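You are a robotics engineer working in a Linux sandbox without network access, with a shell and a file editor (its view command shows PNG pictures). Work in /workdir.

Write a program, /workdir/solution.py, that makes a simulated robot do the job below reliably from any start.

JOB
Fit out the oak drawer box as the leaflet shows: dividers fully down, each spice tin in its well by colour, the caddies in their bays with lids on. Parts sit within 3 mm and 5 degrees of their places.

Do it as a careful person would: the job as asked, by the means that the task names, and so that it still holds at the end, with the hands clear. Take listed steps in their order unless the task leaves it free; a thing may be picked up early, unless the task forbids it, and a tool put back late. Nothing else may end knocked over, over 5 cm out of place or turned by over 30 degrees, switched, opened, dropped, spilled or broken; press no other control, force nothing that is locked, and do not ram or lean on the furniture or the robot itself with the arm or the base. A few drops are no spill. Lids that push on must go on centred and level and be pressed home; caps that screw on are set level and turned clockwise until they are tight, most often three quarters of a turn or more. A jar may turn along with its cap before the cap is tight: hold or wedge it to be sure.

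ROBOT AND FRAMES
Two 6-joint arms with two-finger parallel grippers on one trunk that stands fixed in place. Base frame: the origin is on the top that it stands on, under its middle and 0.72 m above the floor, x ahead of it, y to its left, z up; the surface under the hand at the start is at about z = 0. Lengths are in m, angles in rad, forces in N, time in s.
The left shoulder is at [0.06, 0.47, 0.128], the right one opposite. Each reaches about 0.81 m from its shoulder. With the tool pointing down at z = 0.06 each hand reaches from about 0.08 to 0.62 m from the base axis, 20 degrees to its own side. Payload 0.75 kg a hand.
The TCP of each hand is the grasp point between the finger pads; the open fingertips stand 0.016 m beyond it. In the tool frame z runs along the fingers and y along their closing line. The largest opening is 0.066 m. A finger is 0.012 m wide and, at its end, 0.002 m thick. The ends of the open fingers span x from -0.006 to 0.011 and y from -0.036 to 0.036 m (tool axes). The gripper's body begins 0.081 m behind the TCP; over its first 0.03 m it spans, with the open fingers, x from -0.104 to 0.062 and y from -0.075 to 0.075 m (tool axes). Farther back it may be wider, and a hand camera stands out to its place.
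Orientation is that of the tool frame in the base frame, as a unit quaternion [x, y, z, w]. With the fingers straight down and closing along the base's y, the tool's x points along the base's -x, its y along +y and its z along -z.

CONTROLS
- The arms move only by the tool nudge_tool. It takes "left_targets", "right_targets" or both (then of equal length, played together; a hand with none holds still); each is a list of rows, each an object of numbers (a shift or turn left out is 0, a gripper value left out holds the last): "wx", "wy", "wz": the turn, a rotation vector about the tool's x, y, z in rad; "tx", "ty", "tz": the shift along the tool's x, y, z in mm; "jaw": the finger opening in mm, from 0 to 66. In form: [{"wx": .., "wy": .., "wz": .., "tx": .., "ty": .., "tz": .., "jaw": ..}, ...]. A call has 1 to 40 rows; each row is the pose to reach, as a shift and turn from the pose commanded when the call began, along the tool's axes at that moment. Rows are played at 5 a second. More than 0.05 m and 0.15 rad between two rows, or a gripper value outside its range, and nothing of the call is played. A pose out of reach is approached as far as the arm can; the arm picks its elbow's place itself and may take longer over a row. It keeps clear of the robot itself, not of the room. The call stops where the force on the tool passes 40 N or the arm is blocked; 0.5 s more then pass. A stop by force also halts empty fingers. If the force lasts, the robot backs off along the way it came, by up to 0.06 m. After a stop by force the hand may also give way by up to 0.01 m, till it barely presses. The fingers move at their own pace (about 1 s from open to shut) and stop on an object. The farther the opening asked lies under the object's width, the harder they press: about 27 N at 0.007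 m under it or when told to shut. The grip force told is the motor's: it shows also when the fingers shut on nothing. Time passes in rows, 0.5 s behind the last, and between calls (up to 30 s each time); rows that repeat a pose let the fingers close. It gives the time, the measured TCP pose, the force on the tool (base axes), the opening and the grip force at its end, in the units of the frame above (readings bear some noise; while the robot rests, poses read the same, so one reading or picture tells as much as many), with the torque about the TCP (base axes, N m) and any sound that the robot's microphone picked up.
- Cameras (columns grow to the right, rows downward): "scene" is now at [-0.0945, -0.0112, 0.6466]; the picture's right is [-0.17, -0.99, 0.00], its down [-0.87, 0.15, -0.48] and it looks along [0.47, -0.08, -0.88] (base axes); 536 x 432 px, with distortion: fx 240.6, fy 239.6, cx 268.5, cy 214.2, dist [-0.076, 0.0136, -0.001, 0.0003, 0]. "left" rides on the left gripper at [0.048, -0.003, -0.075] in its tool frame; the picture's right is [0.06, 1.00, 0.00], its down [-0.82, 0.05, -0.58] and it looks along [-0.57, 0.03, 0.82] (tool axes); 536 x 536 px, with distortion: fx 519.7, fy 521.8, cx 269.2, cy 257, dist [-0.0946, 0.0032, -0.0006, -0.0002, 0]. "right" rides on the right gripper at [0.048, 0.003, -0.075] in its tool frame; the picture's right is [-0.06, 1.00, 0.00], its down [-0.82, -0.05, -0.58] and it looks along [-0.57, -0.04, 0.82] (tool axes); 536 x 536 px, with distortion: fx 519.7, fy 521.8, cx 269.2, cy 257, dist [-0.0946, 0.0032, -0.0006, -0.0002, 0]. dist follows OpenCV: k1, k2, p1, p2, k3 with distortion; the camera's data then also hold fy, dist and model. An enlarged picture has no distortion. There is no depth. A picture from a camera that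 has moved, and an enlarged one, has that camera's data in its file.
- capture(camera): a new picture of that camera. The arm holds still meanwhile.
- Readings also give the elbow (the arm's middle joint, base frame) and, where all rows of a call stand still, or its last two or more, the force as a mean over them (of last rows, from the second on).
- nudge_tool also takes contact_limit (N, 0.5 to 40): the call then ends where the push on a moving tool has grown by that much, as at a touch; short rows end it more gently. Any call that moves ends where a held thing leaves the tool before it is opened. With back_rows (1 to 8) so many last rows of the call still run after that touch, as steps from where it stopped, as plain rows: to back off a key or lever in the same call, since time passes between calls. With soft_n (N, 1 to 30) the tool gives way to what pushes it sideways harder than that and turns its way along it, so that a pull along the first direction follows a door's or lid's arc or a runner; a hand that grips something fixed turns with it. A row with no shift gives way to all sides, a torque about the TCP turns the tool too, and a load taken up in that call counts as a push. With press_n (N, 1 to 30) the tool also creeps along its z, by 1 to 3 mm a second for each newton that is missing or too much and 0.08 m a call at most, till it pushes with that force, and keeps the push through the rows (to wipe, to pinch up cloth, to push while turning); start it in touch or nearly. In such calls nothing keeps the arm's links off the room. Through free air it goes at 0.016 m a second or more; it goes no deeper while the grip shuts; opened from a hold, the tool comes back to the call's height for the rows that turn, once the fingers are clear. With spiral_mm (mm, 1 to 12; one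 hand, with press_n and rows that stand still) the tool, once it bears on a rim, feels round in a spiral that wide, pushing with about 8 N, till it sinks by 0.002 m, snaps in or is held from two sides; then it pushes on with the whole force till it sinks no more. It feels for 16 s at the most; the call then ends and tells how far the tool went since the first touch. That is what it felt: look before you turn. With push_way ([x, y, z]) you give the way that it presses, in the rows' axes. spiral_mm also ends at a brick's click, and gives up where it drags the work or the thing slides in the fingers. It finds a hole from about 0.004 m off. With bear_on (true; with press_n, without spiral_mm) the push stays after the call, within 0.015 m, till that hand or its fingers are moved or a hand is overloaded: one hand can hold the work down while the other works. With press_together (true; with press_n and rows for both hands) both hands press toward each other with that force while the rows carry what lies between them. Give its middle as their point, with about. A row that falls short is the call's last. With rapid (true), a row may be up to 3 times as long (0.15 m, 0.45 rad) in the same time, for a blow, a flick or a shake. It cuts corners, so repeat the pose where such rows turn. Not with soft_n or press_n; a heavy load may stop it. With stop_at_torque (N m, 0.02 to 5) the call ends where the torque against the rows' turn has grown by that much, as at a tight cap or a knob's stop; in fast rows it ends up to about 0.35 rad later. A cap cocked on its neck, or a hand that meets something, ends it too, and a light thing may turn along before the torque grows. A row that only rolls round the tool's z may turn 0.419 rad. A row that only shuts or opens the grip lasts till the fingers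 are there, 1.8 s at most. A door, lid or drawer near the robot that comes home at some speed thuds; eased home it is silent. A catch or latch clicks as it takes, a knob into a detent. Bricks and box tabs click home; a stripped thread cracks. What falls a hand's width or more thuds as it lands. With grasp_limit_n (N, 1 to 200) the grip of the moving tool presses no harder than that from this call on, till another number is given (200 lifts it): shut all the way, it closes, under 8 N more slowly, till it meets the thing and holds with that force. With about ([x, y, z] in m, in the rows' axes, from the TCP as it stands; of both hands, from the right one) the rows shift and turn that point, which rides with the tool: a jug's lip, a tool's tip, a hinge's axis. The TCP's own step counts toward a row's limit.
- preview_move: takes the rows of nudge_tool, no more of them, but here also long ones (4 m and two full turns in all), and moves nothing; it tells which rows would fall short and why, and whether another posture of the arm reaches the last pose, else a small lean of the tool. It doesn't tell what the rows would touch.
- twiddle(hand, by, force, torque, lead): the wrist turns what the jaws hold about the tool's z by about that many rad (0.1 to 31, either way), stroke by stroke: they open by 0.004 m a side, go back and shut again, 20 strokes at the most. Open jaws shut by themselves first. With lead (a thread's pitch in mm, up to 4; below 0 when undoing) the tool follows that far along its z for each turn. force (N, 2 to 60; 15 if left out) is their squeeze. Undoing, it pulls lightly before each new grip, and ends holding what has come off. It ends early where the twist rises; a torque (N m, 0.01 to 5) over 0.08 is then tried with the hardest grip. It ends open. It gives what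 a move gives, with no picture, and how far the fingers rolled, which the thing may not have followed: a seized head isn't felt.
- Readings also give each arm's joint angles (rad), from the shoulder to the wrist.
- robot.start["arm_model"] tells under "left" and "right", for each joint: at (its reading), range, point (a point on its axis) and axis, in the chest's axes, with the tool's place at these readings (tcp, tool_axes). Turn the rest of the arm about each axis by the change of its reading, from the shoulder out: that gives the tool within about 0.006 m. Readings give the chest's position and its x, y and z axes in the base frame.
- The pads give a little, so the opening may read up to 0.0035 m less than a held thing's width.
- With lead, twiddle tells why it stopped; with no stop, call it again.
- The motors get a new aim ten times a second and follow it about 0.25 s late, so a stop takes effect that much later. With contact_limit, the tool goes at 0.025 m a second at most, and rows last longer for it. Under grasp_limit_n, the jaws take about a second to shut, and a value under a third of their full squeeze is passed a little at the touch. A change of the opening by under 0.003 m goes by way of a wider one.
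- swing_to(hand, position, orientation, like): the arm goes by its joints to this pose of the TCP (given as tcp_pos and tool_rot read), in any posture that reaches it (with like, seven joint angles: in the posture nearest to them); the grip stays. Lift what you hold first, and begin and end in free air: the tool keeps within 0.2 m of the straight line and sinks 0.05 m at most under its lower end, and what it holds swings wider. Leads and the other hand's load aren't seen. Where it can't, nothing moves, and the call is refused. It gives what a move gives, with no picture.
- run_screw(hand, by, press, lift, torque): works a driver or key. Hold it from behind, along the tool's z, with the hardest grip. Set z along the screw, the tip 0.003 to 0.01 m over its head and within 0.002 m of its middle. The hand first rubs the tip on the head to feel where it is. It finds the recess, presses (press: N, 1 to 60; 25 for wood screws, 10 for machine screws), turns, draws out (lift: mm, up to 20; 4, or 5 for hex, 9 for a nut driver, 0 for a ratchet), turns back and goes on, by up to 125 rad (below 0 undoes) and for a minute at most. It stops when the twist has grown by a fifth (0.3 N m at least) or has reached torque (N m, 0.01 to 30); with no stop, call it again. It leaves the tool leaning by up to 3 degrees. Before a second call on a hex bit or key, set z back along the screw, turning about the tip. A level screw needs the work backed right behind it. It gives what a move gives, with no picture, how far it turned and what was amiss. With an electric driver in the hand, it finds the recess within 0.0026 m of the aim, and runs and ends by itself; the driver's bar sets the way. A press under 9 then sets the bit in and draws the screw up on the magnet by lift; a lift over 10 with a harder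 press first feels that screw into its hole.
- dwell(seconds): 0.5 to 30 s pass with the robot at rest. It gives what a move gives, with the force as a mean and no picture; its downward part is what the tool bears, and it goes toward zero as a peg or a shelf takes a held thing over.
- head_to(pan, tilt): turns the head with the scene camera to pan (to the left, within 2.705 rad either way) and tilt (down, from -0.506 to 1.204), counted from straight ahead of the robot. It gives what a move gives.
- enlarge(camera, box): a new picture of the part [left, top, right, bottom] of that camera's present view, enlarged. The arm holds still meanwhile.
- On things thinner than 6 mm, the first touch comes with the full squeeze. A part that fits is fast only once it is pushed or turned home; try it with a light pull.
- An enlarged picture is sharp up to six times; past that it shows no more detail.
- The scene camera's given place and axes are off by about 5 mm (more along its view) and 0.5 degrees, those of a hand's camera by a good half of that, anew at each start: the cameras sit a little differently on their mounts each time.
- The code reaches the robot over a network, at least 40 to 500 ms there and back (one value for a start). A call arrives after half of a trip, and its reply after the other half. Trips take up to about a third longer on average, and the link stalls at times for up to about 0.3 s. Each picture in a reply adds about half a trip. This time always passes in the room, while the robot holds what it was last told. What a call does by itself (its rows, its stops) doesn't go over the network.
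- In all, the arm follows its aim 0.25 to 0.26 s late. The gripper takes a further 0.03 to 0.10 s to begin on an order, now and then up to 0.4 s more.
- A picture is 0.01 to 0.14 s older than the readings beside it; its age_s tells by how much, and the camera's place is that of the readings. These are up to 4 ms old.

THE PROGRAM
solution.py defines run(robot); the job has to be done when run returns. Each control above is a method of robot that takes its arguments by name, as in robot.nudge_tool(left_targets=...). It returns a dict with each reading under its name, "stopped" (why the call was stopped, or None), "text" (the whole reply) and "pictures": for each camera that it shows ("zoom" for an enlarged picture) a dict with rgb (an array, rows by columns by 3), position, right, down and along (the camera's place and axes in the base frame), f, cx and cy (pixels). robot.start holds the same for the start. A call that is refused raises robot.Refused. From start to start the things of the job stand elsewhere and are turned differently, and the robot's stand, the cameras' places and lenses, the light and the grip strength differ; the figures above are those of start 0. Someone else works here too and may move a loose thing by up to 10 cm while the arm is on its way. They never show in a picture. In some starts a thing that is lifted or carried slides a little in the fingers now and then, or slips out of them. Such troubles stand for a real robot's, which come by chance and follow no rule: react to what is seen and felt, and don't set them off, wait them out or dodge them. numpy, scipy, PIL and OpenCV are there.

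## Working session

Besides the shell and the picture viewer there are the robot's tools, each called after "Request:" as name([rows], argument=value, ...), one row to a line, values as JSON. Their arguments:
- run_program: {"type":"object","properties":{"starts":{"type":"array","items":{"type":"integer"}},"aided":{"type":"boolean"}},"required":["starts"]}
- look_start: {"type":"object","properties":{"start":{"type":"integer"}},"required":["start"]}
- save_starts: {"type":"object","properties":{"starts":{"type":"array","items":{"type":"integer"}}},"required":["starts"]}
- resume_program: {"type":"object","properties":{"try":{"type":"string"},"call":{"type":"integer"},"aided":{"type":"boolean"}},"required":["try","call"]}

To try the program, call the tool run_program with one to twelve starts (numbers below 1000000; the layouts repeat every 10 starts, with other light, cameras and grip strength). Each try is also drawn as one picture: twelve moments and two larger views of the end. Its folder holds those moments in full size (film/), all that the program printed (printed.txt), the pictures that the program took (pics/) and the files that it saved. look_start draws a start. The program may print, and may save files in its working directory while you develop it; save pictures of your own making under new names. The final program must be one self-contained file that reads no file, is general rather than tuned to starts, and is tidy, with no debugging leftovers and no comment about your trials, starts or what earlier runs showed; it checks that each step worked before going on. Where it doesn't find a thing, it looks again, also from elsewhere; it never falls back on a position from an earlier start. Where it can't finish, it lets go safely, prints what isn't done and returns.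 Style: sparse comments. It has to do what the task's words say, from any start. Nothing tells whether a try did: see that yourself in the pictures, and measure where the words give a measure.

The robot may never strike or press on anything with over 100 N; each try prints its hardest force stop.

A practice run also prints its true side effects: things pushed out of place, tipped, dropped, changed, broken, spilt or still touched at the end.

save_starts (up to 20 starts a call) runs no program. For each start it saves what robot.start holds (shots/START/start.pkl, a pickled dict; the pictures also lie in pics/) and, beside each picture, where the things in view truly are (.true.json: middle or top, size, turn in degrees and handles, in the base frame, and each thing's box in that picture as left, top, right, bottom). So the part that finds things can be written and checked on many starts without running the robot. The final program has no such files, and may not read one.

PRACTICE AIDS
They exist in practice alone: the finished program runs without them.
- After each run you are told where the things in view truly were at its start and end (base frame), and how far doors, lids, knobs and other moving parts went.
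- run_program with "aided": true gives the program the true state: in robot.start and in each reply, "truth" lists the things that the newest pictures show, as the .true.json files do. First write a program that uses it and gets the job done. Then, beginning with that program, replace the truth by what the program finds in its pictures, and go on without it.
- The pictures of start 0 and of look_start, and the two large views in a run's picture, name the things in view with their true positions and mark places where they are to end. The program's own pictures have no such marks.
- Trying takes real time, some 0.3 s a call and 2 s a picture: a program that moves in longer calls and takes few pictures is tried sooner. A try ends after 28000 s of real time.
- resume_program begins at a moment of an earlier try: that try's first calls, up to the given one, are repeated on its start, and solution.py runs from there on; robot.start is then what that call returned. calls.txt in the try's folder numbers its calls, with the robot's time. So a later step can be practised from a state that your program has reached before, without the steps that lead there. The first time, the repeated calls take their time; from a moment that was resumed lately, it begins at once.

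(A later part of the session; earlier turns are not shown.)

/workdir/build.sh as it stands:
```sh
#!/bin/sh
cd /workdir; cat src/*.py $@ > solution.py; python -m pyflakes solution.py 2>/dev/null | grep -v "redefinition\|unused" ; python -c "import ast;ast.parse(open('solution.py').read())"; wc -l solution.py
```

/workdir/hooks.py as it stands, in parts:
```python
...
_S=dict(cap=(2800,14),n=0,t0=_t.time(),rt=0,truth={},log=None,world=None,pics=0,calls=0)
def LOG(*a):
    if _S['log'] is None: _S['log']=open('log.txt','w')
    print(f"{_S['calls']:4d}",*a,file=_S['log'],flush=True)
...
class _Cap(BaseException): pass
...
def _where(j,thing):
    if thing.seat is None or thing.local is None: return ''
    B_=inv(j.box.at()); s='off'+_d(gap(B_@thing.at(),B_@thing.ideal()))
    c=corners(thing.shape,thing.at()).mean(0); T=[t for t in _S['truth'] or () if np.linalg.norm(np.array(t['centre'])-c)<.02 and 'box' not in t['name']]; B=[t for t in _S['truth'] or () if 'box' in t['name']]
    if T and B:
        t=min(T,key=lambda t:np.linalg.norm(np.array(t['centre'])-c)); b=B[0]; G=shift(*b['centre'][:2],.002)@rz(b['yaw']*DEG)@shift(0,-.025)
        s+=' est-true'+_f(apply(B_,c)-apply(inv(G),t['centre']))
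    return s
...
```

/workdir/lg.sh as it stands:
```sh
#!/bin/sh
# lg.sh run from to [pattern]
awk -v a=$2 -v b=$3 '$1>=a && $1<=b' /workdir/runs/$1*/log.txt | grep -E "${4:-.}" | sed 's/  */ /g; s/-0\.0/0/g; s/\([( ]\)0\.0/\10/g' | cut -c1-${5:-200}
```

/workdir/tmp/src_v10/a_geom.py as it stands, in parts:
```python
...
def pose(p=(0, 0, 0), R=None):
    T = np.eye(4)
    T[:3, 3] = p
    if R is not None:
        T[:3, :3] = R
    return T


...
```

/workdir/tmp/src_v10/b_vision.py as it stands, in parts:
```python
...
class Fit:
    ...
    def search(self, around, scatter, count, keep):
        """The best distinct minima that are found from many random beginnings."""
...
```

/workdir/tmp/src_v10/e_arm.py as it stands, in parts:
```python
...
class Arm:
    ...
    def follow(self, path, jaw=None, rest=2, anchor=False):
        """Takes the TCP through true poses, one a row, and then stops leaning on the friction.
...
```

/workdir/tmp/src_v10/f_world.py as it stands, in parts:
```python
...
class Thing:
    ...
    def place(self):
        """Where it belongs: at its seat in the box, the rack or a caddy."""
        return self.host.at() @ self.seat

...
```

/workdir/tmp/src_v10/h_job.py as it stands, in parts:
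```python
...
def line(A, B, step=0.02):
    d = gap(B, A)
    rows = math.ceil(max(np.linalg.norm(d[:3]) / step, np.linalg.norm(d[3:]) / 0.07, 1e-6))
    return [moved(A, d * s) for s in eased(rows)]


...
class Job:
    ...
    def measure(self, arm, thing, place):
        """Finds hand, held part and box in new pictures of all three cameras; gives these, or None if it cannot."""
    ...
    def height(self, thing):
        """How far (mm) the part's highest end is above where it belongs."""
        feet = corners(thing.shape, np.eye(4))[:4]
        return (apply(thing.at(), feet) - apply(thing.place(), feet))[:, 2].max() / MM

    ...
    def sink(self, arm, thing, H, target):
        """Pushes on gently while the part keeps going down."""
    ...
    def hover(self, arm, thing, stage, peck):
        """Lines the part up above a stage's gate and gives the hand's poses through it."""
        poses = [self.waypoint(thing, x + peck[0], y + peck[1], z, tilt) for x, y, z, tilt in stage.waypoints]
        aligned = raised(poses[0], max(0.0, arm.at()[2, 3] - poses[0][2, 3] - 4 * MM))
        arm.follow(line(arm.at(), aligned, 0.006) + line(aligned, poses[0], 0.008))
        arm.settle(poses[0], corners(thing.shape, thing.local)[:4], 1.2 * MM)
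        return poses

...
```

```bash
cd /workdir && ./lg.sh 036_start426 135 230 "MEAS|STAGE|move|MOVE|PLAN|PRESS|CHECK" 150; echo; ./lg.sh 036_start209 47 150 "MEAS|STAGE|move|MOVE|PLAN|PRESS|CHECK" 150
```

```text
 135 r move 2 err (0.7 -1.2 -1.0)(-0.2 0.2 -0.2) q (-4 2 0 4 2 -4) F (0 -0 1) w6.8
 136 r move 1 err (-0.1 0.5 -0.4)(0.2 0.2 0) q (-1 0 0 3 -4 -2) F (1 0 -0) w6.8
 137 r move 10 err (-3.4 2.6 6.7)(1.0 -0.1 -0.1) q (10 -16 -5 5 7 7) F (-7 -4 9) w6.8
 138 r move 1 err (-3.4 2.8 8.4)(1.1 -0.4 0.3) q (13 -21 -2 -1 6 7) F (-8 -3 14) w6.8
 139 r move 1 err (-3.3 3.2 10.2)(1.2 -0.4 0.3) q (12 -24 -5 1 9 2) F (-10 -5 17) w6.8
 142 MEAS off(-5.6 -3.0 52.7)(-0.6 1.5 -0.2) est-true(-0.1 -0.9 -0.3)
 142 STAGE 54 4 BLOCKED off(-5.6 -3.0 52.7)(-0.6 1.5 -0.2) 
 143 r move 3 err (-0.3 -1.4 -1.8)(-0.1 0 0.4) q (-1 -2 9 -2 -7 -3) F (-0 1 -1) w6.8
 144 r move 1 err (-0.2 -2.0 -2.1)(-0.3 0 -0.1) q (-1 0 7 -2 -2 4) F (1 -1 -1) w6.8
 145 r move 1 err (0.1 -1.2 -1.0)(-0.1 0 -0.1) q (-1 -1 5 -2 -2 3) F (0 -2 -0) w6.8
 148 MEAS off(1.7 -2.4 61.3)(-2.0 -0.3 0.6) est-true(0.7 -1.3 0.3)
 149 r move 2 err (-0.5 -1.7 -0.6)(-0.3 0 0.3) q (1 -3 5 -1 1 -4) F (-0 0 -1) w6.8
 150 r move 1 err (-0.7 -0.7 -0.7)(0.1 0.1 -0.1) q (0 -2 4 1 -3 3) F (-0 -0 0) w6.8
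 151 r move 10 err (-2.8 3.1 6.7)(1.1 -0.1 -0.2) q (9 -14 -7 6 7 6) F (-7 -2 13) w6.8
 152 r move 1 err (-2.8 3.4 8.6)(1.1 -0.3 0.1) q (11 -18 -8 3 9 3) F (-10 -4 17) w6.8
 155 MEAS off(-3.4 -2.0 53.2)(-0.3 1.2 -0.1) est-true(0 -1.2 0.2)
 155 STAGE 54 5 BLOCKED off(-3.4 -2.0 53.2)(-0.3 1.2 -0.1) 
 156 r move 3 err (-0.2 -0.3 -2.0)(-0.1 -0.1 0.2) q (1 3 5 -4 -5 2) F (-1 0 0) w6.8
 157 r move 1 err (0.4 0.8 -0.2)(-0.1 -0.1 0.1) q (1 3 -2 -3 -0 -0) F (1 4 0) w6.8
 160 MEAS off(-2.0 -0.2 61.2)(-1.7 -0.1 0.4) est-true(0.1 0 0.2)
 161 r move 2 err (-0.8 -0.1 -0.2)(0 0 -0.2) q (3 0 1 -2 2 8) F (-0 -0 0) w6.8
 162 r move 10 err (0.9 0.7 1.8)(0.4 -0.3 -0.2) q (-0 -4 -0 -5 -2 7) F (1 2 0) w6.8
 165 MEAS off(-2.4 4.3 49.2)(2.4 0.4 0.4) est-true(0.1 0.1 0.2)
 165 STAGE 54 6 BLOCKED off(-2.4 4.3 49.2)(2.4 0.4 0.4) 
 166 r move 31 err (-0.2 -0.3 -0.6)(-0.2 0.1 -0.1) q (2 -0 1 -3 -1 3) F (0 -0 -2) w6.8
 170 PLAN dark divider R(-1,-29,14|23) cost 1.9 0s real 296 robot 314
 172 r MOVE 28 err (0.6 0.2 1.2)(0 -0.2 0.3) q (0 -2 -0 -4 -1 -3) F (-0 0 -0) w6.8
 175 MEAS off(-0.8 -1.2 74.7)(-2.1 0 0) est-true(0.3 0.1 -0.3)
 176 r move 3 err (1.1 -0.9 0.4)(0.2 0 -0.2) q (-4 -3 2 -0 -3 0) F (1 0 -1) w6.8
 177 r move 1 err (0.2 -0.3 0.5)(0.2 -0.1 -0.1) q (-0 -3 3 -2 -3 4) F (0 -1 -1) w6.8
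 178 r move 10 err (1.2 0.9 2.0)(0.1 -0.2 0.4) q (-2 -3 -3 -3 -1 -8) F (-1 1 2) w6.8
 181 MEAS off(-2.1 3.9 49.6)(2.2 0.2 0.6) est-true(0.2 -0.2 -0.5)
 181 STAGE 54 0 BLOCKED off(-2.1 3.9 49.6)(2.2 0.2 0.6) 
 182 r move 4 err (1.0 -1.3 0)(0 0 0) q (-4 -2 3 -1 -2 -3) F (0 0 -1) w6.8
 183 r move 1 err (0.8 -0.7 -1.3)(-0.2 0 -0.2) q (-2 3 1 -3 -0 4) F (1 1 -0) w6.8
 184 r move 1 err (-0.2 -0.2 -1.2)(-0.2 0 0.1) q (1 3 1 -1 -0 -0) F (1 2 -0) w6.8
 187 MEAS off(-0.2 -1.6 60.2)(-1.8 -0.3 0) est-true(0.8 -0.4 0.2)
 188 r move 2 err (-0.5 -0.9 0.9)(0 0 0.2) q (0 -5 3 0 1 -3) F (-0 -0 -2) w6.8
 189 r move 10 err (-0.6 0.4 3.5)(0.3 0.1 -0.4) q (1 -7 -5 5 8 2) F (-2 -1 7) w6.8
 190 r move 1 err (-0.4 0.7 4.3)(0.6 -0.2 -0.3) q (2 -10 -2 0 4 6) F (-1 2 3) w6.8
 193 MEAS off(-1.2 0.1 47.1)(-3.2 0.7 -0.9) est-true(0.2 -0.1 0.1)
 193 STAGE 54 1 BLOCKED off(-1.2 0.1 47.1)(-3.2 0.7 -0.9) 
 194 r move 4 err (-0.1 -1.3 -1.7)(-0.1 -0.1 -0.1) q (0 -0 7 -4 -5 6) F (0 1 -1) w6.8
 195 r move 1 err (-0.4 -1.0 -1.8)(0 0 -0.1) q (0 0 7 -2 -6 5) F (-0 1 -0) w6.8
 196 r move 1 err (-0.4 -0.8 -1.6)(0 0 -0.1) q (0 -0 6 -2 -5 5) F (-0 0 -2) w6.8
 199 MEAS off(-0.1 -2.1 59.8)(-2.4 0.1 0.2) est-true(0.9 0.4 -0.2)
 200 r move 2 err (0.3 -0.8 -0.7)(0 -0.2 -0.1) q (-0 -1 5 -5 -4 5) F (1 0 -1) w6.8
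 201 r move 10 err (-3.3 2.7 6.9)(0.8 0.2 0) q (7 -15 -8 13 10 -3) F (-6 -2 11) w6.8
 202 r move 1 err (-3.4 2.8 8.7)(1.0 0 -0.1) q (9 -19 -9 10 13 1) F (-9 -4 11) w6.8
 205 MEAS off(-3.9 -1.9 53.3)(-0.3 1.1 -0.2) est-true(0.5 -0.1 0.3)
 205 STAGE 54 2 BLOCKED off(-3.9 -1.9 53.3)(-0.3 1.1 -0.2) 
 206 r move 3 err (-0.5 -1.6 0.6)(-0.2 0 0.1) q (0 -4 3 0 4 -3) F (-0 -1 -2) w6.8
 207 r move 1 err (0 -0.4 0.4)(-0.2 0 -0.1) q (0 0 -2 0 5 -1) F (-0 -3 -2) w6.8
 210 MEAS off(1.0 -0.4 61.9)(-1.9 -0.3 0.3) est-true(1.0 -0.2 -0.1)
 211 r move 2 err (1.2 0.3 0.2)(0.2 -0.1 0) q (-3 -0 -0 -0 -4 -2) F (-0 -1 -2) w6.8
 212 r move 10 err (-1.8 -0.1 0.5)(-0.1 0.3 0.1) q (3 -2 -0 6 5 -4) F (-4 -4 -2) w6.8
 215 MEAS off(0.7 0.8 47.4)(1.0 0 0) est-true(0.9 0 -0.6)
 215 STAGE 54 3 ok off(0.7 0.8 47.4)(1.0 0 0) 
 216 r move 11 err (1.3 -1.2 2.5)(-0.2 -0.3 -0.3) q (-1 -5 -2 -5 10 4) F (-0 -3 6) w6.8
 219 MEAS off(0.4 0.8 0.1)(0 0 -0.1) est-true(0.5 0.3 0.1)
 219 STAGE 0 0,0 ok
 222 r move 33 err (0.2 -0.7 -0.5)(-0.1 0 0.1) q (-2 1 1 -2 -1 -5) F (-0 -1 -0) w12.9
 226 CHECK dark divider True off(-0.2 0.7 0)(0 0 0) est-true(0 0.2 0)

 47 l move 3 err (0.9 0.4 0)(0 0.3 -0.3) q (-2 7 -4 2 3 2) F (2 -1 3) w65.8
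 48 r move 3 err (-0.6 -0.5 -2.5)(0.1 0.4 -0.1) q (-3 2 7 -1 -1 -3) F (-0 -1 -2) w65.5
 48 PLAN dark divider L(0,46,15|10) (360 50 105)0 R(0,-28,15|30) cost 5.0 2.7s real 63 robot 70
 51 l MOVE 29 err (-1.1 0.4 -0.1)(-0.1 0.2 -0.2) q (1 -1 3 -3 1 5) F (-1 1 -1) w65.8
 53 l move 5 err (0.9 -0.6 0.2)(0 0 0.1) q (0 3 -6 0 3 -2) F (2 -0 -0) w29.7
 54 l move 4 err (0 0.5 1.2)(0.1 0 0) q (0 -2 -1 2 3 -1) F (2 -2 0) w29.7
 57 l MOVE 28 err (0.3 0 1.1)(-0.2 -0.1 -0.1) q (1 -2 0 -2 -1 4) F (-1 1 -1) w7.0
 60 r MOVE 40 err (0 -0.7 -0.7)(0 0.2 0.1) q (-3 1 1 4 2 -4) F (1 -0 1) w65.5
 61 r move 6 err (-0.3 -1.2 1.1)(0.1 0.1 -0.2) q (-2 -5 4 2 1 2) F (-1 -2 -0) w65.5
 64 MEAS 
 65 r move 1 err (0.5 -0.6 1.3)(0.3 -0.1 -0.1) q (-2 -4 4 3 -4 -3) F (-2 -3 -0) w29.5
 66 r move 5 err (0.7 -0.2 0.1)(0.1 0 -0.1) q (-2 1 -1 2 0 -1) F (-1 -1 -1) w29.5
 71 l move 40 err (-0.6 0.9 1.1)(0.1 -0.1 0.1) q (5 -2 -3 1 4 3) F (-1 -0 -1) w30.0
 75 r MOVE 62 err (1.0 -1.4 0.6)(0.1 0 -0.3) q (-4 -4 3 1 1 0) F (0 -1 -0) w7.0
 78 MEAS off(2.1 -1.2 74.3)(-2.0 -1.6 -0.4) est-true(-0.1 -0.6 0.3)
 79 r move 3 err (0.6 0.4 -0.4)(0.1 0.1 0.3) q (-3 1 0 2 -5 -7) F (-2 -0 -0) w7.0
 80 r move 10 err (-1.7 1.9 6.6)(0.5 -0.3 0) q (7 -11 -7 -1 11 3) F (-6 -4 11) w7.0
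 81 r move 1 err (-1.7 1.8 8.5)(0.8 -0.3 -0.1) q (7 -16 -7 0 11 3) F (-4 -4 12) w7.0
 84 MEAS off(-2.4 0.8 52.8)(-0.6 0.7 -0.8) est-true(-0.1 -0.9 -0.3)
 84 STAGE 54 0 BLOCKED off(-2.4 0.8 52.8)(-0.6 0.7 -0.8) 
 85 r move 3 err (-0.7 -0.6 -1.1)(-0.1 0 0.2) q (1 -0 4 -1 -2 -0) F (-1 -1 1) w7.0
 88 MEAS off(0.2 -1.9 60.1)(-2.1 -0.2 0) est-true(0.6 -0.7 0.1)
 89 r move 2 err (-0.4 0.4 0.4)(0 -0.2 0.1) q (2 -0 0 -4 0 2) F (0 2 -0) w7.0
 90 r move 10 err (0.3 1.4 1.8)(-0.1 -0.4 0.3) q (3 1 -5 -6 4 -1) F (2 3 0) w7.0
 93 MEAS off(-1.6 4.0 49.2)(2.4 -0.2 0.7) est-true(-0.1 -0.7 0.2)
 93 STAGE 54 1 BLOCKED off(-1.6 4.0 49.2)(2.4 -0.2 0.7) 
 94 r move 4 err (-0.4 0.5 -1.9)(-0.1 0.1 0) q (1 4 0 -0 -2 3) F (1 4 -0) w7.0
 95 r move 1 err (-0.3 0.3 -1.6)(-0.1 0.1 0) q (1 3 1 -0 -2 1) F (0 2 -0) w7.0
 98 MEAS off(-0.4 -1.2 59.6)(-1.7 -0.1 0) est-true(0.1 -0.2 -0.4)
 99 r move 2 err (0 -0.1 -1.1)(0 0 0.1) q (-0 2 2 -1 -3 1) F (0 1 -0) w7.0
 100 r move 10 err (-1.7 0.9 4.3)(0.2 -0.1 -0.3) q (6 -7 -6 1 12 6) F (-4 -3 5) w7.0
 101 r move 1 err (-1.5 1.0 5.3)(0.5 -0.2 0) q (5 -11 -3 1 6 3) F (-4 -2 11) w7.0
 102 r move 1 err (-1.7 1.2 6.7)(0.8 -0.1 -0.2) q (4 -15 -3 3 5 5) F (-7 -6 8) w7.0
 105 MEAS off(-2.0 0.1 47.8)(-2.9 1.0 -1.0) est-true(0.4 -0.8 -0.2)
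 105 STAGE 54 2 BLOCKED off(-2.0 0.1 47.8)(-2.9 1.0 -1.0) 
 106 r move 4 err (1.1 -1.8 -2.7)(-0.4 0.1 -0.1) q (-4 4 3 0 -0 -2) F (0 -2 -0) w7.0
 107 r move 1 err (0.3 -0.4 -0.9)(0 0 -0.2) q (-0 1 3 -3 -2 6) F (-0 2 1) w7.0
 110 MEAS off(1.2 0.1 60.6)(-2.1 0 0.2) est-true(0.3 -0.3 0.5)
 111 r move 2 err (0.1 -0.8 -0.7)(0 0 0.1) q (-1 -2 5 -2 -5 0) F (2 4 -1) w7.0
 112 r move 10 err (-2.7 1.8 4.3)(0.4 0.2 -0.3) q (6 -6 -8 9 11 2) F (-6 -2 8) w7.0
 113 r move 1 err (-2.8 1.8 6.3)(0.6 0 -0.4) q (8 -11 -8 5 13 8) F (-5 -3 5) w7.0
 116 MEAS off(-1.6 0.3 49.8)(-1.9 0.6 -0.8) est-true(0.7 -0.9 -0.2)
 116 STAGE 54 3 BLOCKED off(-1.6 0.3 49.8)(-1.9 0.6 -0.8) 
 117 r move 3 err (-1.6 -0.6 -2.4)(-0.4 0 0.1) q (5 4 3 -3 2 5) F (0 1 0) w7.0
 118 r move 1 err (-1.0 0.4 -1.3)(-0.2 0 0.1) q (3 4 -1 0 1 -0) F (1 0 0) w7.0
 121 MEAS off(-2.1 -2.8 59.9)(-2.3 -0.2 0.3) est-true(0.6 -1.0 -0.1)
 122 r move 2 err (-0.8 0.1 -0.9)(-0.2 0 0.1) q (2 3 -1 0 2 -1) F (-0 2 0) w7.0
 123 r move 10 err (-3.2 2.2 7.4)(0.7 -0.2 -0.1) q (10 -14 -7 2 11 6) F (-7 -4 13) w7.0
 124 r move 1 err (-3.2 2.3 9.1)(0.9 -0.2 0.1) q (10 -18 -7 3 12 2) F (-9 -6 13) w7.0
 127 MEAS off(-4.9 -1.5 54.0)(0 0.9 -0.3) est-true(0.1 -0.9 0)
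 127 STAGE 54 4 BLOCKED off(-4.9 -1.5 54.0)(0 0.9 -0.3) 
 128 r move 3 err (-0.6 0.4 -1.6)(-0.1 0.2 0.2) q (0 4 -0 2 -2 -3) F (-1 -0 -0) w7.0
 129 r move 1 err (0.2 0 -1.0)(-0.2 -0.2 0.2) q (1 3 0 -4 -0 -1) F (0 -1 -0) w7.0
 132 MEAS off(0.5 -1.6 60.4)(-2.0 -0.4 0.7) est-true(0.9 -0.4 0.4)
 133 r move 2 err (0.5 0.3 0.1)(0 -0.2 0.1) q (0 0 0 -5 -2 2) F (-1 -0 0) w7.0
 134 r move 10 err (-0.8 -0.2 1.9)(0.1 0.2 0) q (0 -5 -1 7 4 -6) F (-3 -2 -0) w7.0
 137 MEAS off(0.4 0.4 47.5)(-1.2 0.1 -0.1) est-true(0.5 -0.6 0.5)
 137 STAGE 54 5 ok off(0.4 0.4 47.5)(-1.2 0.1 -0.1) 
 138 r move 11 err (0.8 -1.0 2.9)(-0.4 -0.2 0) q (-0 -5 -4 3 14 -9) F (-2 -3 7) w7.0
 141 MEAS off(0.3 0.6 0.1)(0 -0.3 0) est-true(0.2 -0.8 0.1)
 141 STAGE 0 0,0 ok
 145 r move 39 err (0.6 0.1 0.1)(0.2 0.1 -0.2) q (-1 2 -1 3 0 2) F (0 1 -1) w13.0
 149 CHECK dark divider True off(-0.2 0.5 0)(0 0 0) est-true(-0.1 -1.0 0)
```

```bash
cd /workdir && cat > tmp/st54.py <<'EOF'
import re,glob,collections,sys
import numpy as np
rows=[]
for f in sorted(glob.glob('runs/*/log.txt')):
    run,st=re.search(r'(\d+)_start(\d+)',f).groups()
    if not int(sys.argv[1])<=int(run)<=int(sys.argv[2]): continue
    cur=None
    for l in open(f):
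        m=re.search(r'PLAN (dark|cross|twin|rack|caddy|lid|\w+ tin).*([LR]\([^)]*\|[^)]*\))',l)
        if m: cur=dict(run=run,st=int(st),kind=m.group(1).split()[-1],g=m.group(2),att=[]); rows.append(cur)
        m=re.search(r'STAGE ([\d.]+) \S+ (ok|BLOCKED) off\(([^)]*)\)\(([^)]*)\)',l)
        if m and cur: cur['att'].append((float(m.group(1)),m.group(2)=='ok',np.array((m.group(3)+' '+m.group(4)).split(),float)))
by=collections.defaultdict(list)
for r in rows:
    for gate in sorted({a[0] for a in r['att']}):
        n=sum(a[0]==gate and not a[1] for a in r['att'])
        by[r['kind'],gate,r['st']%10 if r['kind'] in('dark','cross') and gate==54 else -1].append(n)
for k in sorted(by):
    v=np.array(by[k]); print(k,len(v),'first %.0f%%'%(100*(v==0).mean()),'mean fails %.2f'%v.mean(),sorted(v[v>1].tolist()))
if len(sys.argv)>3:
  for r in rows:
    if r['kind'] in('dark','cross'):
        b=[a for a in r['att'] if a[0]==54 and not a[1]]
        if b: print(r['run'],r['st'],r['kind'],r['g'],len(b),b[0][2])
EOF
python tmp/st54.py 24 33 v | cut -c1-120
```

```text
('caddy', 40.0, -1) 83 first 93% mean fails 0.43 [6, 6, 6, 6, 6, 6]
('caddy', 54.0, -1) 83 first 100% mean fails 0.00 []
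('cross', 19.5, -1) 126 first 90% mean fails 0.45 [6, 6, 6, 6, 6, 6, 6, 6, 6]
('cross', 54.0, 0) 10 first 90% mean fails 0.10 []
('cross', 54.0, 1) 10 first 80% mean fails 0.20 []
('cross', 54.0, 2) 8 first 88% mean fails 0.12 []
('cross', 54.0, 3) 11 first 100% mean fails 0.00 []
('cross', 54.0, 4) 14 first 100% mean fails 0.00 []
('cross', 54.0, 5) 14 first 100% mean fails 0.00 []
('cross', 54.0, 6) 12 first 92% mean fails 0.08 []
('cross', 54.0, 7) 23 first 96% mean fails 0.04 []
('cross', 54.0, 8) 14 first 86% mean fails 0.14 []
('cross', 54.0, 9) 10 first 100% mean fails 0.00 []
('dark', 54.0, 0) 5 first 100% mean fails 0.00 []
('dark', 54.0, 1) 6 first 100% mean fails 0.00 []
('dark', 54.0, 2) 4 first 100% mean fails 0.00 []
('dark', 54.0, 3) 6 first 100% mean fails 0.00 []
('dark', 54.0, 4) 8 first 100% mean fails 0.00 []
('dark', 54.0, 5) 7 first 100% mean fails 0.00 []
('dark', 54.0, 6) 6 first 67% mean fails 0.50 [2]
('dark', 54.0, 7) 8 first 100% mean fails 0.00 []
('dark', 54.0, 8) 7 first 100% mean fails 0.00 []
('dark', 54.0, 9) 5 first 40% mean fails 1.20 [4]
('lid', 6.0, -1) 80 first 84% mean fails 0.94 [3, 7, 7, 7, 7, 7, 7, 7, 7, 7, 7]
('rack', 40.0, -1) 58 first 100% mean fails 0.00 []
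('rack', 54.0, -1) 58 first 100% mean fails 0.00 []
('tin', 22.0, -1) 146 first 99% mean fails 0.03 [4]
('twin', 40.0, -1) 69 first 87% mean fails 0.20 [2, 2, 2, 3]
('twin', 54.0, -1) 69 first 100% mean fails 0.00 []
024 86 dark R(0,-28,15|30) 1 [-1.6 -0.2 46.  -3.9  0.7 -0.7]
024 89 dark R(0,-28,15|30) 1 [-1.9  0.2 48.4 -2.7  0.6 -0.6]
027 102 cross L(0,0,15|-0) 1 [ 1.  -0.6 49.7  1.2 -0.2 -0.2]
027 127 cross L(0,-46,15|30) 1 [ 0.8  1.7 49.1  1.7  0.1 -0.1]
027 128 cross L(0,-46,15|30) 1 [-1.4  2.4 48.9  2.2  0.1 -0. ]
029 91 cross L(0,-12,15|-0) 1 [ 0.7  2.2 47.5  4.   0.4 -0.1]
031 136 dark R(0,-28,15|30) 2 [-0.9 -0.1 47.1 -3.3  0.  -0.7]
031 136 cross R(0,-12,15|10) 1 [-1.5 -0.3 46.2 -3.8  0.3 -0.4]
031 138 cross L(0,-46,15|-20) 1 [-1.3  0.6 51.  -1.4 -0.3  0. ]
031 209 dark R(0,-28,15|30) 4 [-2.2  0.3 48.6 -2.6  0.6 -1. ]
032 149 dark R(0,-28,15|30) 1 [-2.1  0.2 48.1 -2.8  1.  -1. ]
033 140 cross L(0,-12,15|-20) 1 [ 0.3  1.9 45.7  3.5  0.2 -0.1]
033 141 cross L(0,-12,15|-0) 1 [ 0.7  0.  47.2 -3.1  0.3  0.4]
```

```bash
cd /workdir && cat >> tmp/st54.py <<'EOF'
by=collections.defaultdict(list)
for r in rows:
    if r['kind'] in('dark','cross','twin'):
        gate=40 if r['kind']=='twin' else 54
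        a=[a for a in r['att'] if a[0]==gate]
        if a: by[r['kind'],r['g']].append((r['st']%10,sum(not x[1] for x in a)))
print('---')
for k in sorted(by):
    if len(by[k])>1: print(k,' '.join(f'{l}:{n}' for l,n in sorted(by[k])))
EOF
python tmp/st54.py 16 33 | sed -n '/---/,$p'; grep -h "STAGE 6 .*BLOCKED" runs/03[1-3]*/log.txt -c | tr '\n' ' '; grep -l "STAGE 6 .*BLOCKED" runs/02[4-9]*/log.txt runs/03[1-3]*/log.txt;  echo; grep -l "STAGE 19.5 .*BLOCKED" runs/02[4-9]*/log.txt runs/03[1-3]*/log.txt
```

```text
---
('cross', 'L(0,-12,15|-0)') 1:0 1:0 1:0 1:0 1:0 1:1 1:1 6:0 6:0 6:0 6:0 6:0 6:0 6:1
('cross', 'L(0,-12,15|-10)') 2:0 7:0 7:0 7:0 7:0
('cross', 'L(0,-12,15|-20)') 0:0 0:0 0:0 0:0 0:1 0:1 5:0 5:0 5:0 5:0 5:0 5:0 5:0 5:0
('cross', 'L(0,-28,15|-10)') 5:0 5:0 5:0 5:0 5:0 5:0 5:0
('cross', 'L(0,-46,15|-10)') 3:0 3:0 3:0 3:0 3:0
('cross', 'L(0,-46,15|-20)') 8:0 8:0 8:0 8:0 8:0 8:0 8:1 8:1
('cross', 'L(0,-46,15|-30)') 8:0 8:0 8:0
('cross', 'L(0,-46,15|30)') 7:0 7:0 7:0 7:0 7:0 7:0 7:0 7:1 8:0 8:0 8:0 8:1
('cross', 'L(0,0,15|-0)') 2:0 2:0 2:0 2:0 2:0 2:0 2:0 2:0 2:1 3:0 3:0 3:0 3:0 3:0 3:0 3:1 9:0 9:0 9:0 9:0 9:0 9:0 9:0 9:0 9:0 9:0 9:0
('cross', 'L(0,0,15|-10)') 0:0 7:0 7:0 7:0 7:0
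('cross', 'L(0,46,15|-20)') 4:0 4:0 4:0 4:0 4:0 4:0 4:0 4:0 4:0
('cross', 'L(0,46,15|30)') 4:0 4:0 4:0 4:0 4:0 4:0 4:0 4:0 4:2
('cross', 'R(0,-12,15|10)') 6:0 6:0 6:0 6:0 6:1
('cross', 'R(0,-46,15|10)') 5:0 5:0
('cross', 'R(0,-46,15|30)') 4:0 4:0
('cross', 'R(0,0,15|-0)') 5:0 7:0
('cross', 'R(0,46,15|-10)') 7:0 8:0
('cross', 'R(0,46,15|10)') 0:0 0:0 0:0 0:0 0:0 0:0 1:0 1:0 1:0 1:0 1:0 1:0 1:0 6:0 7:0 7:0
('cross', 'R(0,46,15|20)') 0:0 7:0
('dark', 'L(0,-12,15|-20)') 8:0 8:0 8:0 8:0 8:0 8:0 8:0
('dark', 'L(0,-12,15|-30)') 2:0 2:0
('dark', 'L(0,-28,15|30)') 2:0 2:0
('dark', 'L(0,-46,15|-10)') 8:0 8:0
('dark', 'L(0,-46,15|-20)') 5:0 5:0 5:0 5:0 5:0 5:0 5:0
('dark', 'R(0,-28,15|30)') 1:0 1:0 1:0 3:0 3:0 4:0 4:0 4:0 4:0 4:0 4:0 4:0 4:0 4:0 6:0 6:0 6:0 6:0 6:1 6:1 6:2 9:0 9:0 9:1 9:1 9:4
('dark', 'R(0,0,15|-0)') 4:0 4:0 5:0 7:0
('dark', 'R(0,0,15|10)') 0:0 0:0 1:0 2:0 3:0
('dark', 'R(0,46,15|10)') 1:0 3:0 3:0 7:0
('dark', 'R(0,46,15|20)') 3:0 7:0
('dark', 'R(0,46,15|30)') 0:0 0:0 0:0 0:0 1:0 1:0 3:0 3:0 7:0 7:0 7:0 7:0 7:0
('twin', 'L(0,-12,15|-0)') 3:0 3:0 3:0 3:0 3:0 3:0 3:1 9:0 9:0 9:0 9:0 9:0 9:1
('twin', 'L(0,-12,15|-10)') 1:0 1:0 1:0 6:0 6:0 6:0 6:0 6:1 6:1 6:2
('twin', 'L(0,-12,15|-20)') 0:0 1:0 1:0 1:0 1:0 7:0 7:0 7:0 7:0 7:0 7:1 7:2 7:2 7:3
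('twin', 'L(0,-56,15|-10)') 0:0 0:0 0:0 0:0
('twin', 'L(0,-56,15|-20)') 0:0 1:0
('twin', 'L(0,0,15|-0)') 2:0 2:0 2:0 2:0 2:0
('twin', 'R(0,-12,15|20)') 5:0 8:0
('twin', 'R(0,-56,15|10)') 5:0 5:0 5:0 5:0 5:0 5:0 5:0 8:0 8:0 8:0 8:0 8:0 8:0 8:0 8:0
('twin', 'R(0,0,15|-0)') 1:0 1:0 1:0
('twin', 'R(0,56,15|-10)') 3:1 5:0
('twin', 'R(0,56,15|20)') 4:0 4:0 4:0 4:0 4:0 4:0 4:0 4:0 4:0
0 0 0 0 0 0 0 0 0 0 0 0 0 70 0 0 0 0 1 1 0 0 0 0 runs/024_start80/log.txt
runs/032_start146/log.txt
runs/033_start142/log.txt
runs/033_start143/log.txt

runs/025_start97/log.txt
runs/028_start96/log.txt
runs/028_start97/log.txt
runs/032_start138/log.txt
```

```bash
cd /workdir && cat > exp_sway.py <<'EOF'
def _variant(j,arm,thing,stage,amp,step):
    poses=j.hover(arm,thing,stage,(0,0))
    if j.measure(arm,thing,thing.place()): poses=j.hover(arm,thing,stage,(0,0))
    path=[H for A,B in zip(poses,poses[1:]) for H in line(A,B,step*MM)]
    across=thing.place()[:3,0]*amp*MM
    arm.follow([pose(across*math.sin(i*math.pi/3))@H for i,H in enumerate(path)]+poses[-1:]*(amp>0))
    j.sink(arm,thing,poses[-1],stage.gate-3.5)
    j.measure(arm,thing,thing.place())
    LOG('VAR',thing.kind,amp,step,'ok' if j.height(thing)<stage.gate-2 else 'BLOCKED',_where(j,thing))
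_ps=Job.pass_stage
def _ps2(j,arm,thing,stage,attempt):
    if (thing.kind,stage.gate)==TARGET and not _S.get('did'):
        _S['did']=1
        for rep in range(4):
            for amp,step in VARS: _variant(j,arm,thing,stage,amp,step)
        raise _Cap('enough')
    return _ps(j,arm,thing,stage,attempt)
Job.pass_stage=_ps2
VARS=[(0,2),(0,.7),(1.5,.7),(2.5,.7)]
TARGET=('dark',54)
EOF
./build.sh hooks.py exp_sway.py
```

```text
2682 solution.py
```

Request:
run_program(starts=[426,209,136,149], aided=true)

```text
start 426: the program ran to its end; ended at 411 s after 235 calls; force stops 0; side effects: od side is still touched; picture: runs/037_start426/film.png
truly, at the start (base frame, m): oak drawer box middle [0.265, -0.12, 0.039], turned -90.0 degrees; dark grooved divider middle [0.255, 0.095, 0.026], turned -90.0 degrees; twin slot divider middle [0.255, 0.135, 0.026], turned 0.0 degrees; cross divider middle [0.255, 0.215, 0.026], turned -90.0 degrees; cross divider middle [0.255, 0.175, 0.026], turned -90.0 degrees; dark spice rack middle [0.18, -0.324, 0.011], turned -94.0 degrees; red paprika tin middle [0.368, -0.344, 0.03], turned -88.0 degrees; yellow turmeric tin middle [0.191, -0.516, 0.03], turned 123.0 degrees; green oregano tin middle [0.21, -0.42, 0.03], turned 9.0 degrees; white salt tin middle [0.273, -0.557, 0.03], turned 149.0 degrees; black pepper tin middle [0.018, -0.315, 0.03], turned 109.0 degrees; oak caddy middle [0.059, 0.246, 0.027], turned -118.0 degrees; caddy lid middle [0.305, -0.436, 0.013], turned -59.0 degrees; oak caddy middle [0.44, 0.315, 0.027], turned -66.0 degrees; caddy lid middle [0.37, -0.608, 0.013], turned -158.0 degrees; oak caddy middle [0.27, 0.29, 0.027], turned 119.0 degrees
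truly, at the end (base frame, m): oak drawer box middle [0.265, -0.12, 0.039], turned -90.0 degrees; dark grooved divider middle [0.241, -0.185, 0.076], turned -91.0 degrees; twin slot divider middle [0.255, 0.135, 0.026], turned 0.0 degrees; cross divider middle [0.255, 0.215, 0.026], turned -90.0 degrees; cross divider middle [0.255, 0.175, 0.026], turned -90.0 degrees; dark spice rack middle [0.18, -0.324, 0.011], turned -94.0 degrees; red paprika tin middle [0.368, -0.344, 0.03], turned -88.0 degrees; yellow turmeric tin middle [0.191, -0.516, 0.03], turned 123.0 degrees; green oregano tin middle [0.21, -0.42, 0.03], turned 9.0 degrees; white salt tin middle [0.273, -0.557, 0.03], turned 149.0 degrees; black pepper tin middle [0.018, -0.315, 0.03], turned 109.0 degrees; oak caddy middle [0.059, 0.246, 0.027], turned -118.0 degrees; caddy lid middle [0.305, -0.436, 0.013], turned -59.0 degrees; oak caddy middle [0.44, 0.315, 0.027], turned -66.0 degrees; caddy lid middle [0.37, -0.608, 0.013], turned -158.0 degrees; oak caddy middle [0.27, 0.29, 0.027], turned 119.0 degrees
ugh')
<run_path>._Cap: enough

real 381 robot 409 pics 126 calls 235

start 209: the program ran to its end; ended at 385 s after 266 calls; force stops 0; side effects: od side is still touched; picture: runs/037_start209/film.png
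truly, at the start (base frame, m): oak drawer box middle [0.282, -0.008, 0.039], turned -77.0 degrees; dark grooved divider middle [0.355, 0.195, 0.026], turned -90.0 degrees; twin slot divider middle [0.355, 0.235, 0.026], turned 0.0 degrees; cross divider middle [0.355, 0.315, 0.026], turned -90.0 degrees; cross divider middle [0.355, 0.275, 0.026], turned -90.0 degrees; dark spice rack middle [0.231, -0.243, 0.011], turned -87.0 degrees; red paprika tin middle [0.427, -0.317, 0.03], turned 14.0 degrees; yellow turmeric tin middle [0.221, -0.328, 0.03], turned 180.0 degrees; green oregano tin middle [0.359, -0.364, 0.03], turned -95.0 degrees; white salt tin middle [0.259, -0.402, 0.03], turned -87.0 degrees; black pepper tin middle [0.281, -0.329, 0.03], turned -92.0 degrees; oak caddy middle [0.479, 0.551, 0.027], turned 1.0 degrees; caddy lid middle [0.466, -0.419, 0.013], turned -89.0 degrees; oak caddy middle [0.559, -0.024, 0.027], turned -46.0 degrees; caddy lid middle [0.343, -0.547, 0.013], turned -137.0 degrees; oak caddy middle [0.251, 0.524, 0.027], turned 177.0 degrees
truly, at the end (base frame, m): oak drawer box middle [0.282, -0.008, 0.039], turned -77.0 degrees; dark grooved divider middle [0.274, -0.076, 0.08], turned -78.0 degrees; twin slot divider middle [0.355, 0.235, 0.026], turned 0.0 degrees; cross divider middle [0.355, 0.315, 0.026], turned -90.0 degrees; cross divider middle [0.355, 0.275, 0.026], turned -90.0 degrees; dark spice rack middle [0.231, -0.243, 0.011], turned -87.0 degrees; red paprika tin middle [0.427, -0.317, 0.03], turned 14.0 degrees; yellow turmeric tin middle [0.221, -0.328, 0.03], turned 180.0 degrees; green oregano tin middle [0.359, -0.364, 0.03], turned -95.0 degrees; white salt tin middle [0.259, -0.402, 0.03],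 turned -87.0 degrees; black pepper tin middle [0.281, -0.329, 0.03], turned -92.0 degrees; oak caddy middle [0.479, 0.551, 0.027], turned 1.0 degrees; caddy lid middle [0.466, -0.419, 0.013], turned -89.0 degrees; oak caddy middle [0.559, -0.024, 0.027], turned -46.0 degrees; caddy lid middle [0.343, -0.547, 0.013], turned -137.0 degrees; oak caddy middle [0.251, 0.524, 0.027], turned 177.0 degrees
ugh')
<run_path>._Cap: enough

real 367 robot 385 pics 129 calls 266

start 136: the program ran to its end; ended at 323 s after 220 calls; force stops 0; side effects: od side is still touched; picture: runs/037_start136/film.png
truly, at the start (base frame, m): oak drawer box middle [0.265, -0.12, 0.039], turned -90.0 degrees; dark grooved divider middle [0.255, 0.095, 0.026], turned -90.0 degrees; twin slot divider middle [0.255, 0.135, 0.026], turned 0.0 degrees; cross divider middle [0.255, 0.215, 0.026], turned -90.0 degrees; cross divider middle [0.255, 0.175, 0.026], turned -90.0 degrees; dark spice rack middle [0.18, -0.324, 0.011], turned -94.0 degrees; red paprika tin middle [0.368, -0.344, 0.03], turned -88.0 degrees; yellow turmeric tin middle [0.191, -0.516, 0.03], turned 123.0 degrees; green oregano tin middle [0.21, -0.42, 0.03], turned 9.0 degrees; white salt tin middle [0.273, -0.557, 0.03], turned 149.0 degrees; black pepper tin middle [0.018, -0.315, 0.03], turned 109.0 degrees; oak caddy middle [0.059, 0.246, 0.027], turned -118.0 degrees; caddy lid middle [0.305, -0.436, 0.013], turned -59.0 degrees; oak caddy middle [0.44, 0.315, 0.027], turned -66.0 degrees; caddy lid middle [0.37, -0.608, 0.013], turned -158.0 degrees; oak caddy middle [0.27, 0.29, 0.027], turned 119.0 degrees
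truly, at the end (base frame, m): oak drawer box middle [0.265, -0.12, 0.039], turned -90.0 degrees; dark grooved divider middle [0.241, -0.187, 0.074], turned -90.0 degrees; twin slot divider middle [0.255, 0.135, 0.026], turned 0.0 degrees; cross divider middle [0.255, 0.215, 0.026], turned -90.0 degrees; cross divider middle [0.255, 0.175, 0.026], turned -90.0 degrees; dark spice rack middle [0.18, -0.324, 0.011], turned -94.0 degrees; red paprika tin middle [0.368, -0.344, 0.03], turned -88.0 degrees; yellow turmeric tin middle [0.191, -0.516, 0.03], turned 123.0 degrees; green oregano tin middle [0.21, -0.42, 0.03], turned 9.0 degrees; white salt tin middle [0.273, -0.557, 0.03], turned 149.0 degrees; black pepper tin middle [0.018, -0.315, 0.03], turned 109.0 degrees; oak caddy middle [0.059, 0.246, 0.027], turned -118.0 degrees; caddy lid middle [0.305, -0.436, 0.013], turned -59.0 degrees; oak caddy middle [0.44, 0.315, 0.027], turned -66.0 degrees; caddy lid middle [0.37, -0.608, 0.013], turned -158.0 degrees; oak caddy middle [0.27, 0.29, 0.027], turned 119.0 degrees
ugh')
<run_path>._Cap: enough

real 322 robot 322 pics 126 calls 220

start 149: the program ran to its end; ended at 395 s after 262 calls; force stops 0; side effects: od side is still touched; picture: runs/037_start149/film.png
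truly, at the start (base frame, m): oak drawer box middle [0.282, -0.008, 0.039], turned -77.0 degrees; dark grooved divider middle [0.355, 0.195, 0.026], turned -90.0 degrees; twin slot divider middle [0.355, 0.235, 0.026], turned 0.0 degrees; cross divider middle [0.355, 0.315, 0.026], turned -90.0 degrees; cross divider middle [0.355, 0.275, 0.026], turned -90.0 degrees; dark spice rack middle [0.231, -0.243, 0.011], turned -87.0 degrees; red paprika tin middle [0.427, -0.317, 0.03], turned 14.0 degrees; yellow turmeric tin middle [0.221, -0.328, 0.03], turned 180.0 degrees; green oregano tin middle [0.359, -0.364, 0.03], turned -95.0 degrees; white salt tin middle [0.259, -0.402, 0.03], turned -87.0 degrees; black pepper tin middle [0.281, -0.329, 0.03], turned -92.0 degrees; oak caddy middle [0.479, 0.551, 0.027], turned 1.0 degrees; caddy lid middle [0.466, -0.419, 0.013], turned -89.0 degrees; oak caddy middle [0.559, -0.024, 0.027], turned -46.0 degrees; caddy lid middle [0.343, -0.547, 0.013], turned -137.0 degrees; oak caddy middle [0.251, 0.524, 0.027], turned 177.0 degrees
truly, at the end (base frame, m): oak drawer box middle [0.282, -0.008, 0.039], turned -77.0 degrees; dark grooved divider middle [0.274, -0.078, 0.077], turned -77.0 degrees; twin slot divider middle [0.355, 0.235, 0.026], turned 0.0 degrees; cross divider middle [0.355, 0.315, 0.026], turned -90.0 degrees; cross divider middle [0.355, 0.275, 0.026], turned -90.0 degrees; dark spice rack middle [0.231, -0.243, 0.011], turned -87.0 degrees; red paprika tin middle [0.427, -0.317, 0.03], turned 14.0 degrees; yellow turmeric tin middle [0.221, -0.328, 0.03], turned 180.0 degrees; green oregano tin middle [0.359, -0.364, 0.03], turned -95.0 degrees; white salt tin middle [0.259, -0.402, 0.03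], turned -87.0 degrees; black pepper tin middle [0.281, -0.329, 0.03], turned -92.0 degrees; oak caddy middle [0.479, 0.551, 0.027], turned 1.0 degrees; caddy lid middle [0.466, -0.419, 0.013], turned -89.0 degrees; oak caddy middle [0.559, -0.024, 0.027], turned -46.0 degrees; caddy lid middle [0.343, -0.547, 0.013], turned -137.0 degrees; oak caddy middle [0.251, 0.524, 0.027], turned 177.0 degrees
ugh')
<run_path>._Cap: enough

real 381 robot 395 pics 129 calls 262
```

```bash
cd /workdir && ./build.sh; for s in 426 209 136 149; do echo $s; grep PLAN runs/037_start$s/log.txt | cut -c1-90; grep VAR runs/037_start$s/log.txt | awk '{$1="";$2="";$3="";print}' | sort -s -k1,2 | sed 's/est-true.*//; s/^ *//'; done
```

```text
2553 solution.py
426
  47 PLAN dark divider R(0,-28,15|30)   cost 3.9 0.7s real 64 robot 87
0 0.7 BLOCKED off(-1.9 3.8 49.4)(2.7 0.3 0.6) 
0 0.7 BLOCKED off(-1.2 -0.4 45.2)(-4.2 0.5 -0.9) 
0 0.7 BLOCKED off(-3.5 -1.7 53.5)(-0.2 1.4 -0.0) 
0 0.7 BLOCKED off(-2.2 3.0 48.4)(2.8 0.4 1.2) 
0 2 BLOCKED off(-4.0 -1.6 53.7)(-0.1 1.3 -0.0) 
0 2 BLOCKED off(-2.2 3.9 48.1)(2.9 0.1 0.2) 
0 2 BLOCKED off(-1.6 -0.1 46.8)(-3.4 0.9 -1.0) 
0 2 BLOCKED off(-1.8 3.7 49.6)(2.2 0.2 0.5) 
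1.5 0.7 BLOCKED off(-4.3 -1.7 53.6)(-0.2 1.4 0.1) 
1.5 0.7 BLOCKED off(-0.0 2.2 46.5)(3.2 -0.4 0.3) 
1.5 0.7 BLOCKED off(-1.8 3.1 49.0)(2.5 0.3 1.0) 
1.5 0.7 ok off(0.3 0.3 47.0)(-1.7 -0.2 -0.1) 
2.5 0.7 ok off(0.6 0.3 45.3)(-1.3 -0.1 -0.2) 
2.5 0.7 ok off(0.4 0.3 45.1)(-1.4 -0.2 -0.1) 
2.5 0.7 BLOCKED off(-1.1 -0.3 45.7)(-4.1 0.2 -0.9) 
2.5 0.7 BLOCKED off(-1.1 -0.2 46.3)(-3.7 0.3 -0.9) 
209
  48 PLAN dark divider L(0,46,15|10) (360 50 105)0 R(0,-28,15|30)  cost 5.0 3.5s real 59 r
0 0.7 BLOCKED off(-1.9 0.2 47.6)(-3.1 1.1 -1.0) 
0 0.7 BLOCKED off(-0.4 3.8 47.8)(3.1 0.1 0.2) 
0 0.7 BLOCKED off(-2.3 4.0 49.7)(2.2 0.1 0.2) 
0 0.7 BLOCKED off(-1.9 0.3 49.9)(-2.0 0.6 -1.0) 
0 2 BLOCKED off(-2.0 0.2 48.0)(-2.8 1.0 -1.0) 
0 2 BLOCKED off(-1.3 0.3 49.2)(-2.2 0.7 -0.8) 
0 2 BLOCKED off(-1.7 0.1 48.9)(-2.4 0.8 -0.9) 
0 2 BLOCKED off(-1.7 3.7 48.8)(2.7 0.1 0.6) 
1.5 0.7 BLOCKED off(0.1 3.4 49.9)(2.0 0.1 0.9) 
1.5 0.7 ok off(0.4 0.4 46.7)(-1.1 0.3 -0.1) 
1.5 0.7 BLOCKED off(-3.2 0.5 51.3)(-1.2 1.3 -1.6) 
1.5 0.7 BLOCKED off(-2.6 0.5 50.7)(-1.5 1.0 -1.4) 
2.5 0.7 ok off(0.3 0.4 46.7)(-1.4 0.0 -0.1) 
2.5 0.7 BLOCKED off(-1.8 0.4 49.7)(-2.0 0.7 -1.0) 
2.5 0.7 BLOCKED off(-1.9 0.3 49.8)(-2.0 1.0 -1.0) 
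2.5 0.7 BLOCKED off(-2.0 0.4 49.8)(-2.0 0.9 -1.0) 
136
  47 PLAN dark divider R(0,-28,15|30)   cost 3.9 1.1s real 61 robot 74
0 0.7 BLOCKED off(-1.1 -0.2 46.1)(-3.8 0.6 -0.8) 
0 0.7 BLOCKED off(-3.9 -1.5 53.8)(-0.1 1.5 -0.1) 
0 0.7 BLOCKED off(-1.0 -0.2 46.6)(-3.6 0.9 -0.9) 
0 0.7 BLOCKED off(-1.0 0.1 47.6)(-3.1 0.7 -0.9) 
0 2 BLOCKED off(-1.0 -0.3 45.5)(-4.1 0.3 -0.8) 
0 2 BLOCKED off(-1.1 -0.2 46.2)(-3.8 0.8 -0.9) 
0 2 BLOCKED off(-3.3 -2.1 53.4)(-0.4 1.3 -0.3) 
0 2 ok off(0.8 0.4 45.4)(-0.9 -0.2 -0.1) 
1.5 0.7 ok off(0.6 0.3 38.5)(-1.3 -0.1 -0.0) 
1.5 0.7 ok off(0.6 0.4 44.6)(-1.1 -0.3 -0.1) 
1.5 0.7 ok off(0.8 0.3 45.0)(-1.2 0.0 -0.1) 
1.5 0.7 BLOCKED off(-0.6 -0.7 44.2)(-4.8 0.3 -0.8) 
2.5 0.7 ok off(0.7 0.4 44.0)(-1.0 -0.5 -0.1) 
2.5 0.7 ok off(0.9 0.5 44.1)(-0.7 -0.2 -0.1) 
2.5 0.7 ok off(0.9 0.4 43.9)(-1.1 -0.1 -0.1) 
2.5 0.7 ok off(1.0 0.4 43.9)(-0.9 -0.2 -0.1) 
149
  48 PLAN dark divider L(0,46,15|10) (360 50 105)0 R(0,-28,15|30)  cost 5.1 3.5s real 63 r
0 0.7 ok off(-0.0 0.4 47.7)(-1.0 0.2 -0.0) 
0 0.7 ok off(0.1 0.4 47.2)(-1.0 0.2 0.1) 
0 0.7 BLOCKED off(-1.2 -0.0 47.0)(-3.4 0.7 -0.7) 
0 0.7 BLOCKED off(-2.1 0.1 47.9)(-3.0 1.0 -1.0) 
0 2 BLOCKED off(-1.5 0.2 48.7)(-2.5 0.5 -0.8) 
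0 2 BLOCKED off(-1.8 0.5 51.7)(-1.1 0.8 -0.8) 
0 2 ok off(0.2 0.5 46.2)(-0.2 0.1 0.0) 
0 2 ok off(0.3 0.4 46.2)(-1.1 -0.2 -0.1) 
1.5 0.7 ok off(0.5 0.6 44.0)(-0.0 -0.2 -0.1) 
1.5 0.7 ok off(0.0 0.5 47.7)(-0.9 0.2 -0.0) 
1.5 0.7 ok off(0.3 0.4 45.8)(-1.3 0.1 0.0) 
1.5 0.7 ok off(0.2 0.5 46.8)(-1.0 0.1 0.0) 
2.5 0.7 ok off(0.8 0.2 45.1)(-1.3 -0.1 -0.3) 
2.5 0.7 ok off(0.3 0.3 45.2)(-1.0 -0.1 -0.0) 
2.5 0.7 ok off(0.2 0.3 44.6)(-0.9 -0.2 -0.0) 
2.5 0.7 ok off(0.1 0.5 47.0)(-1.0 -0.1 -0.0) 
```

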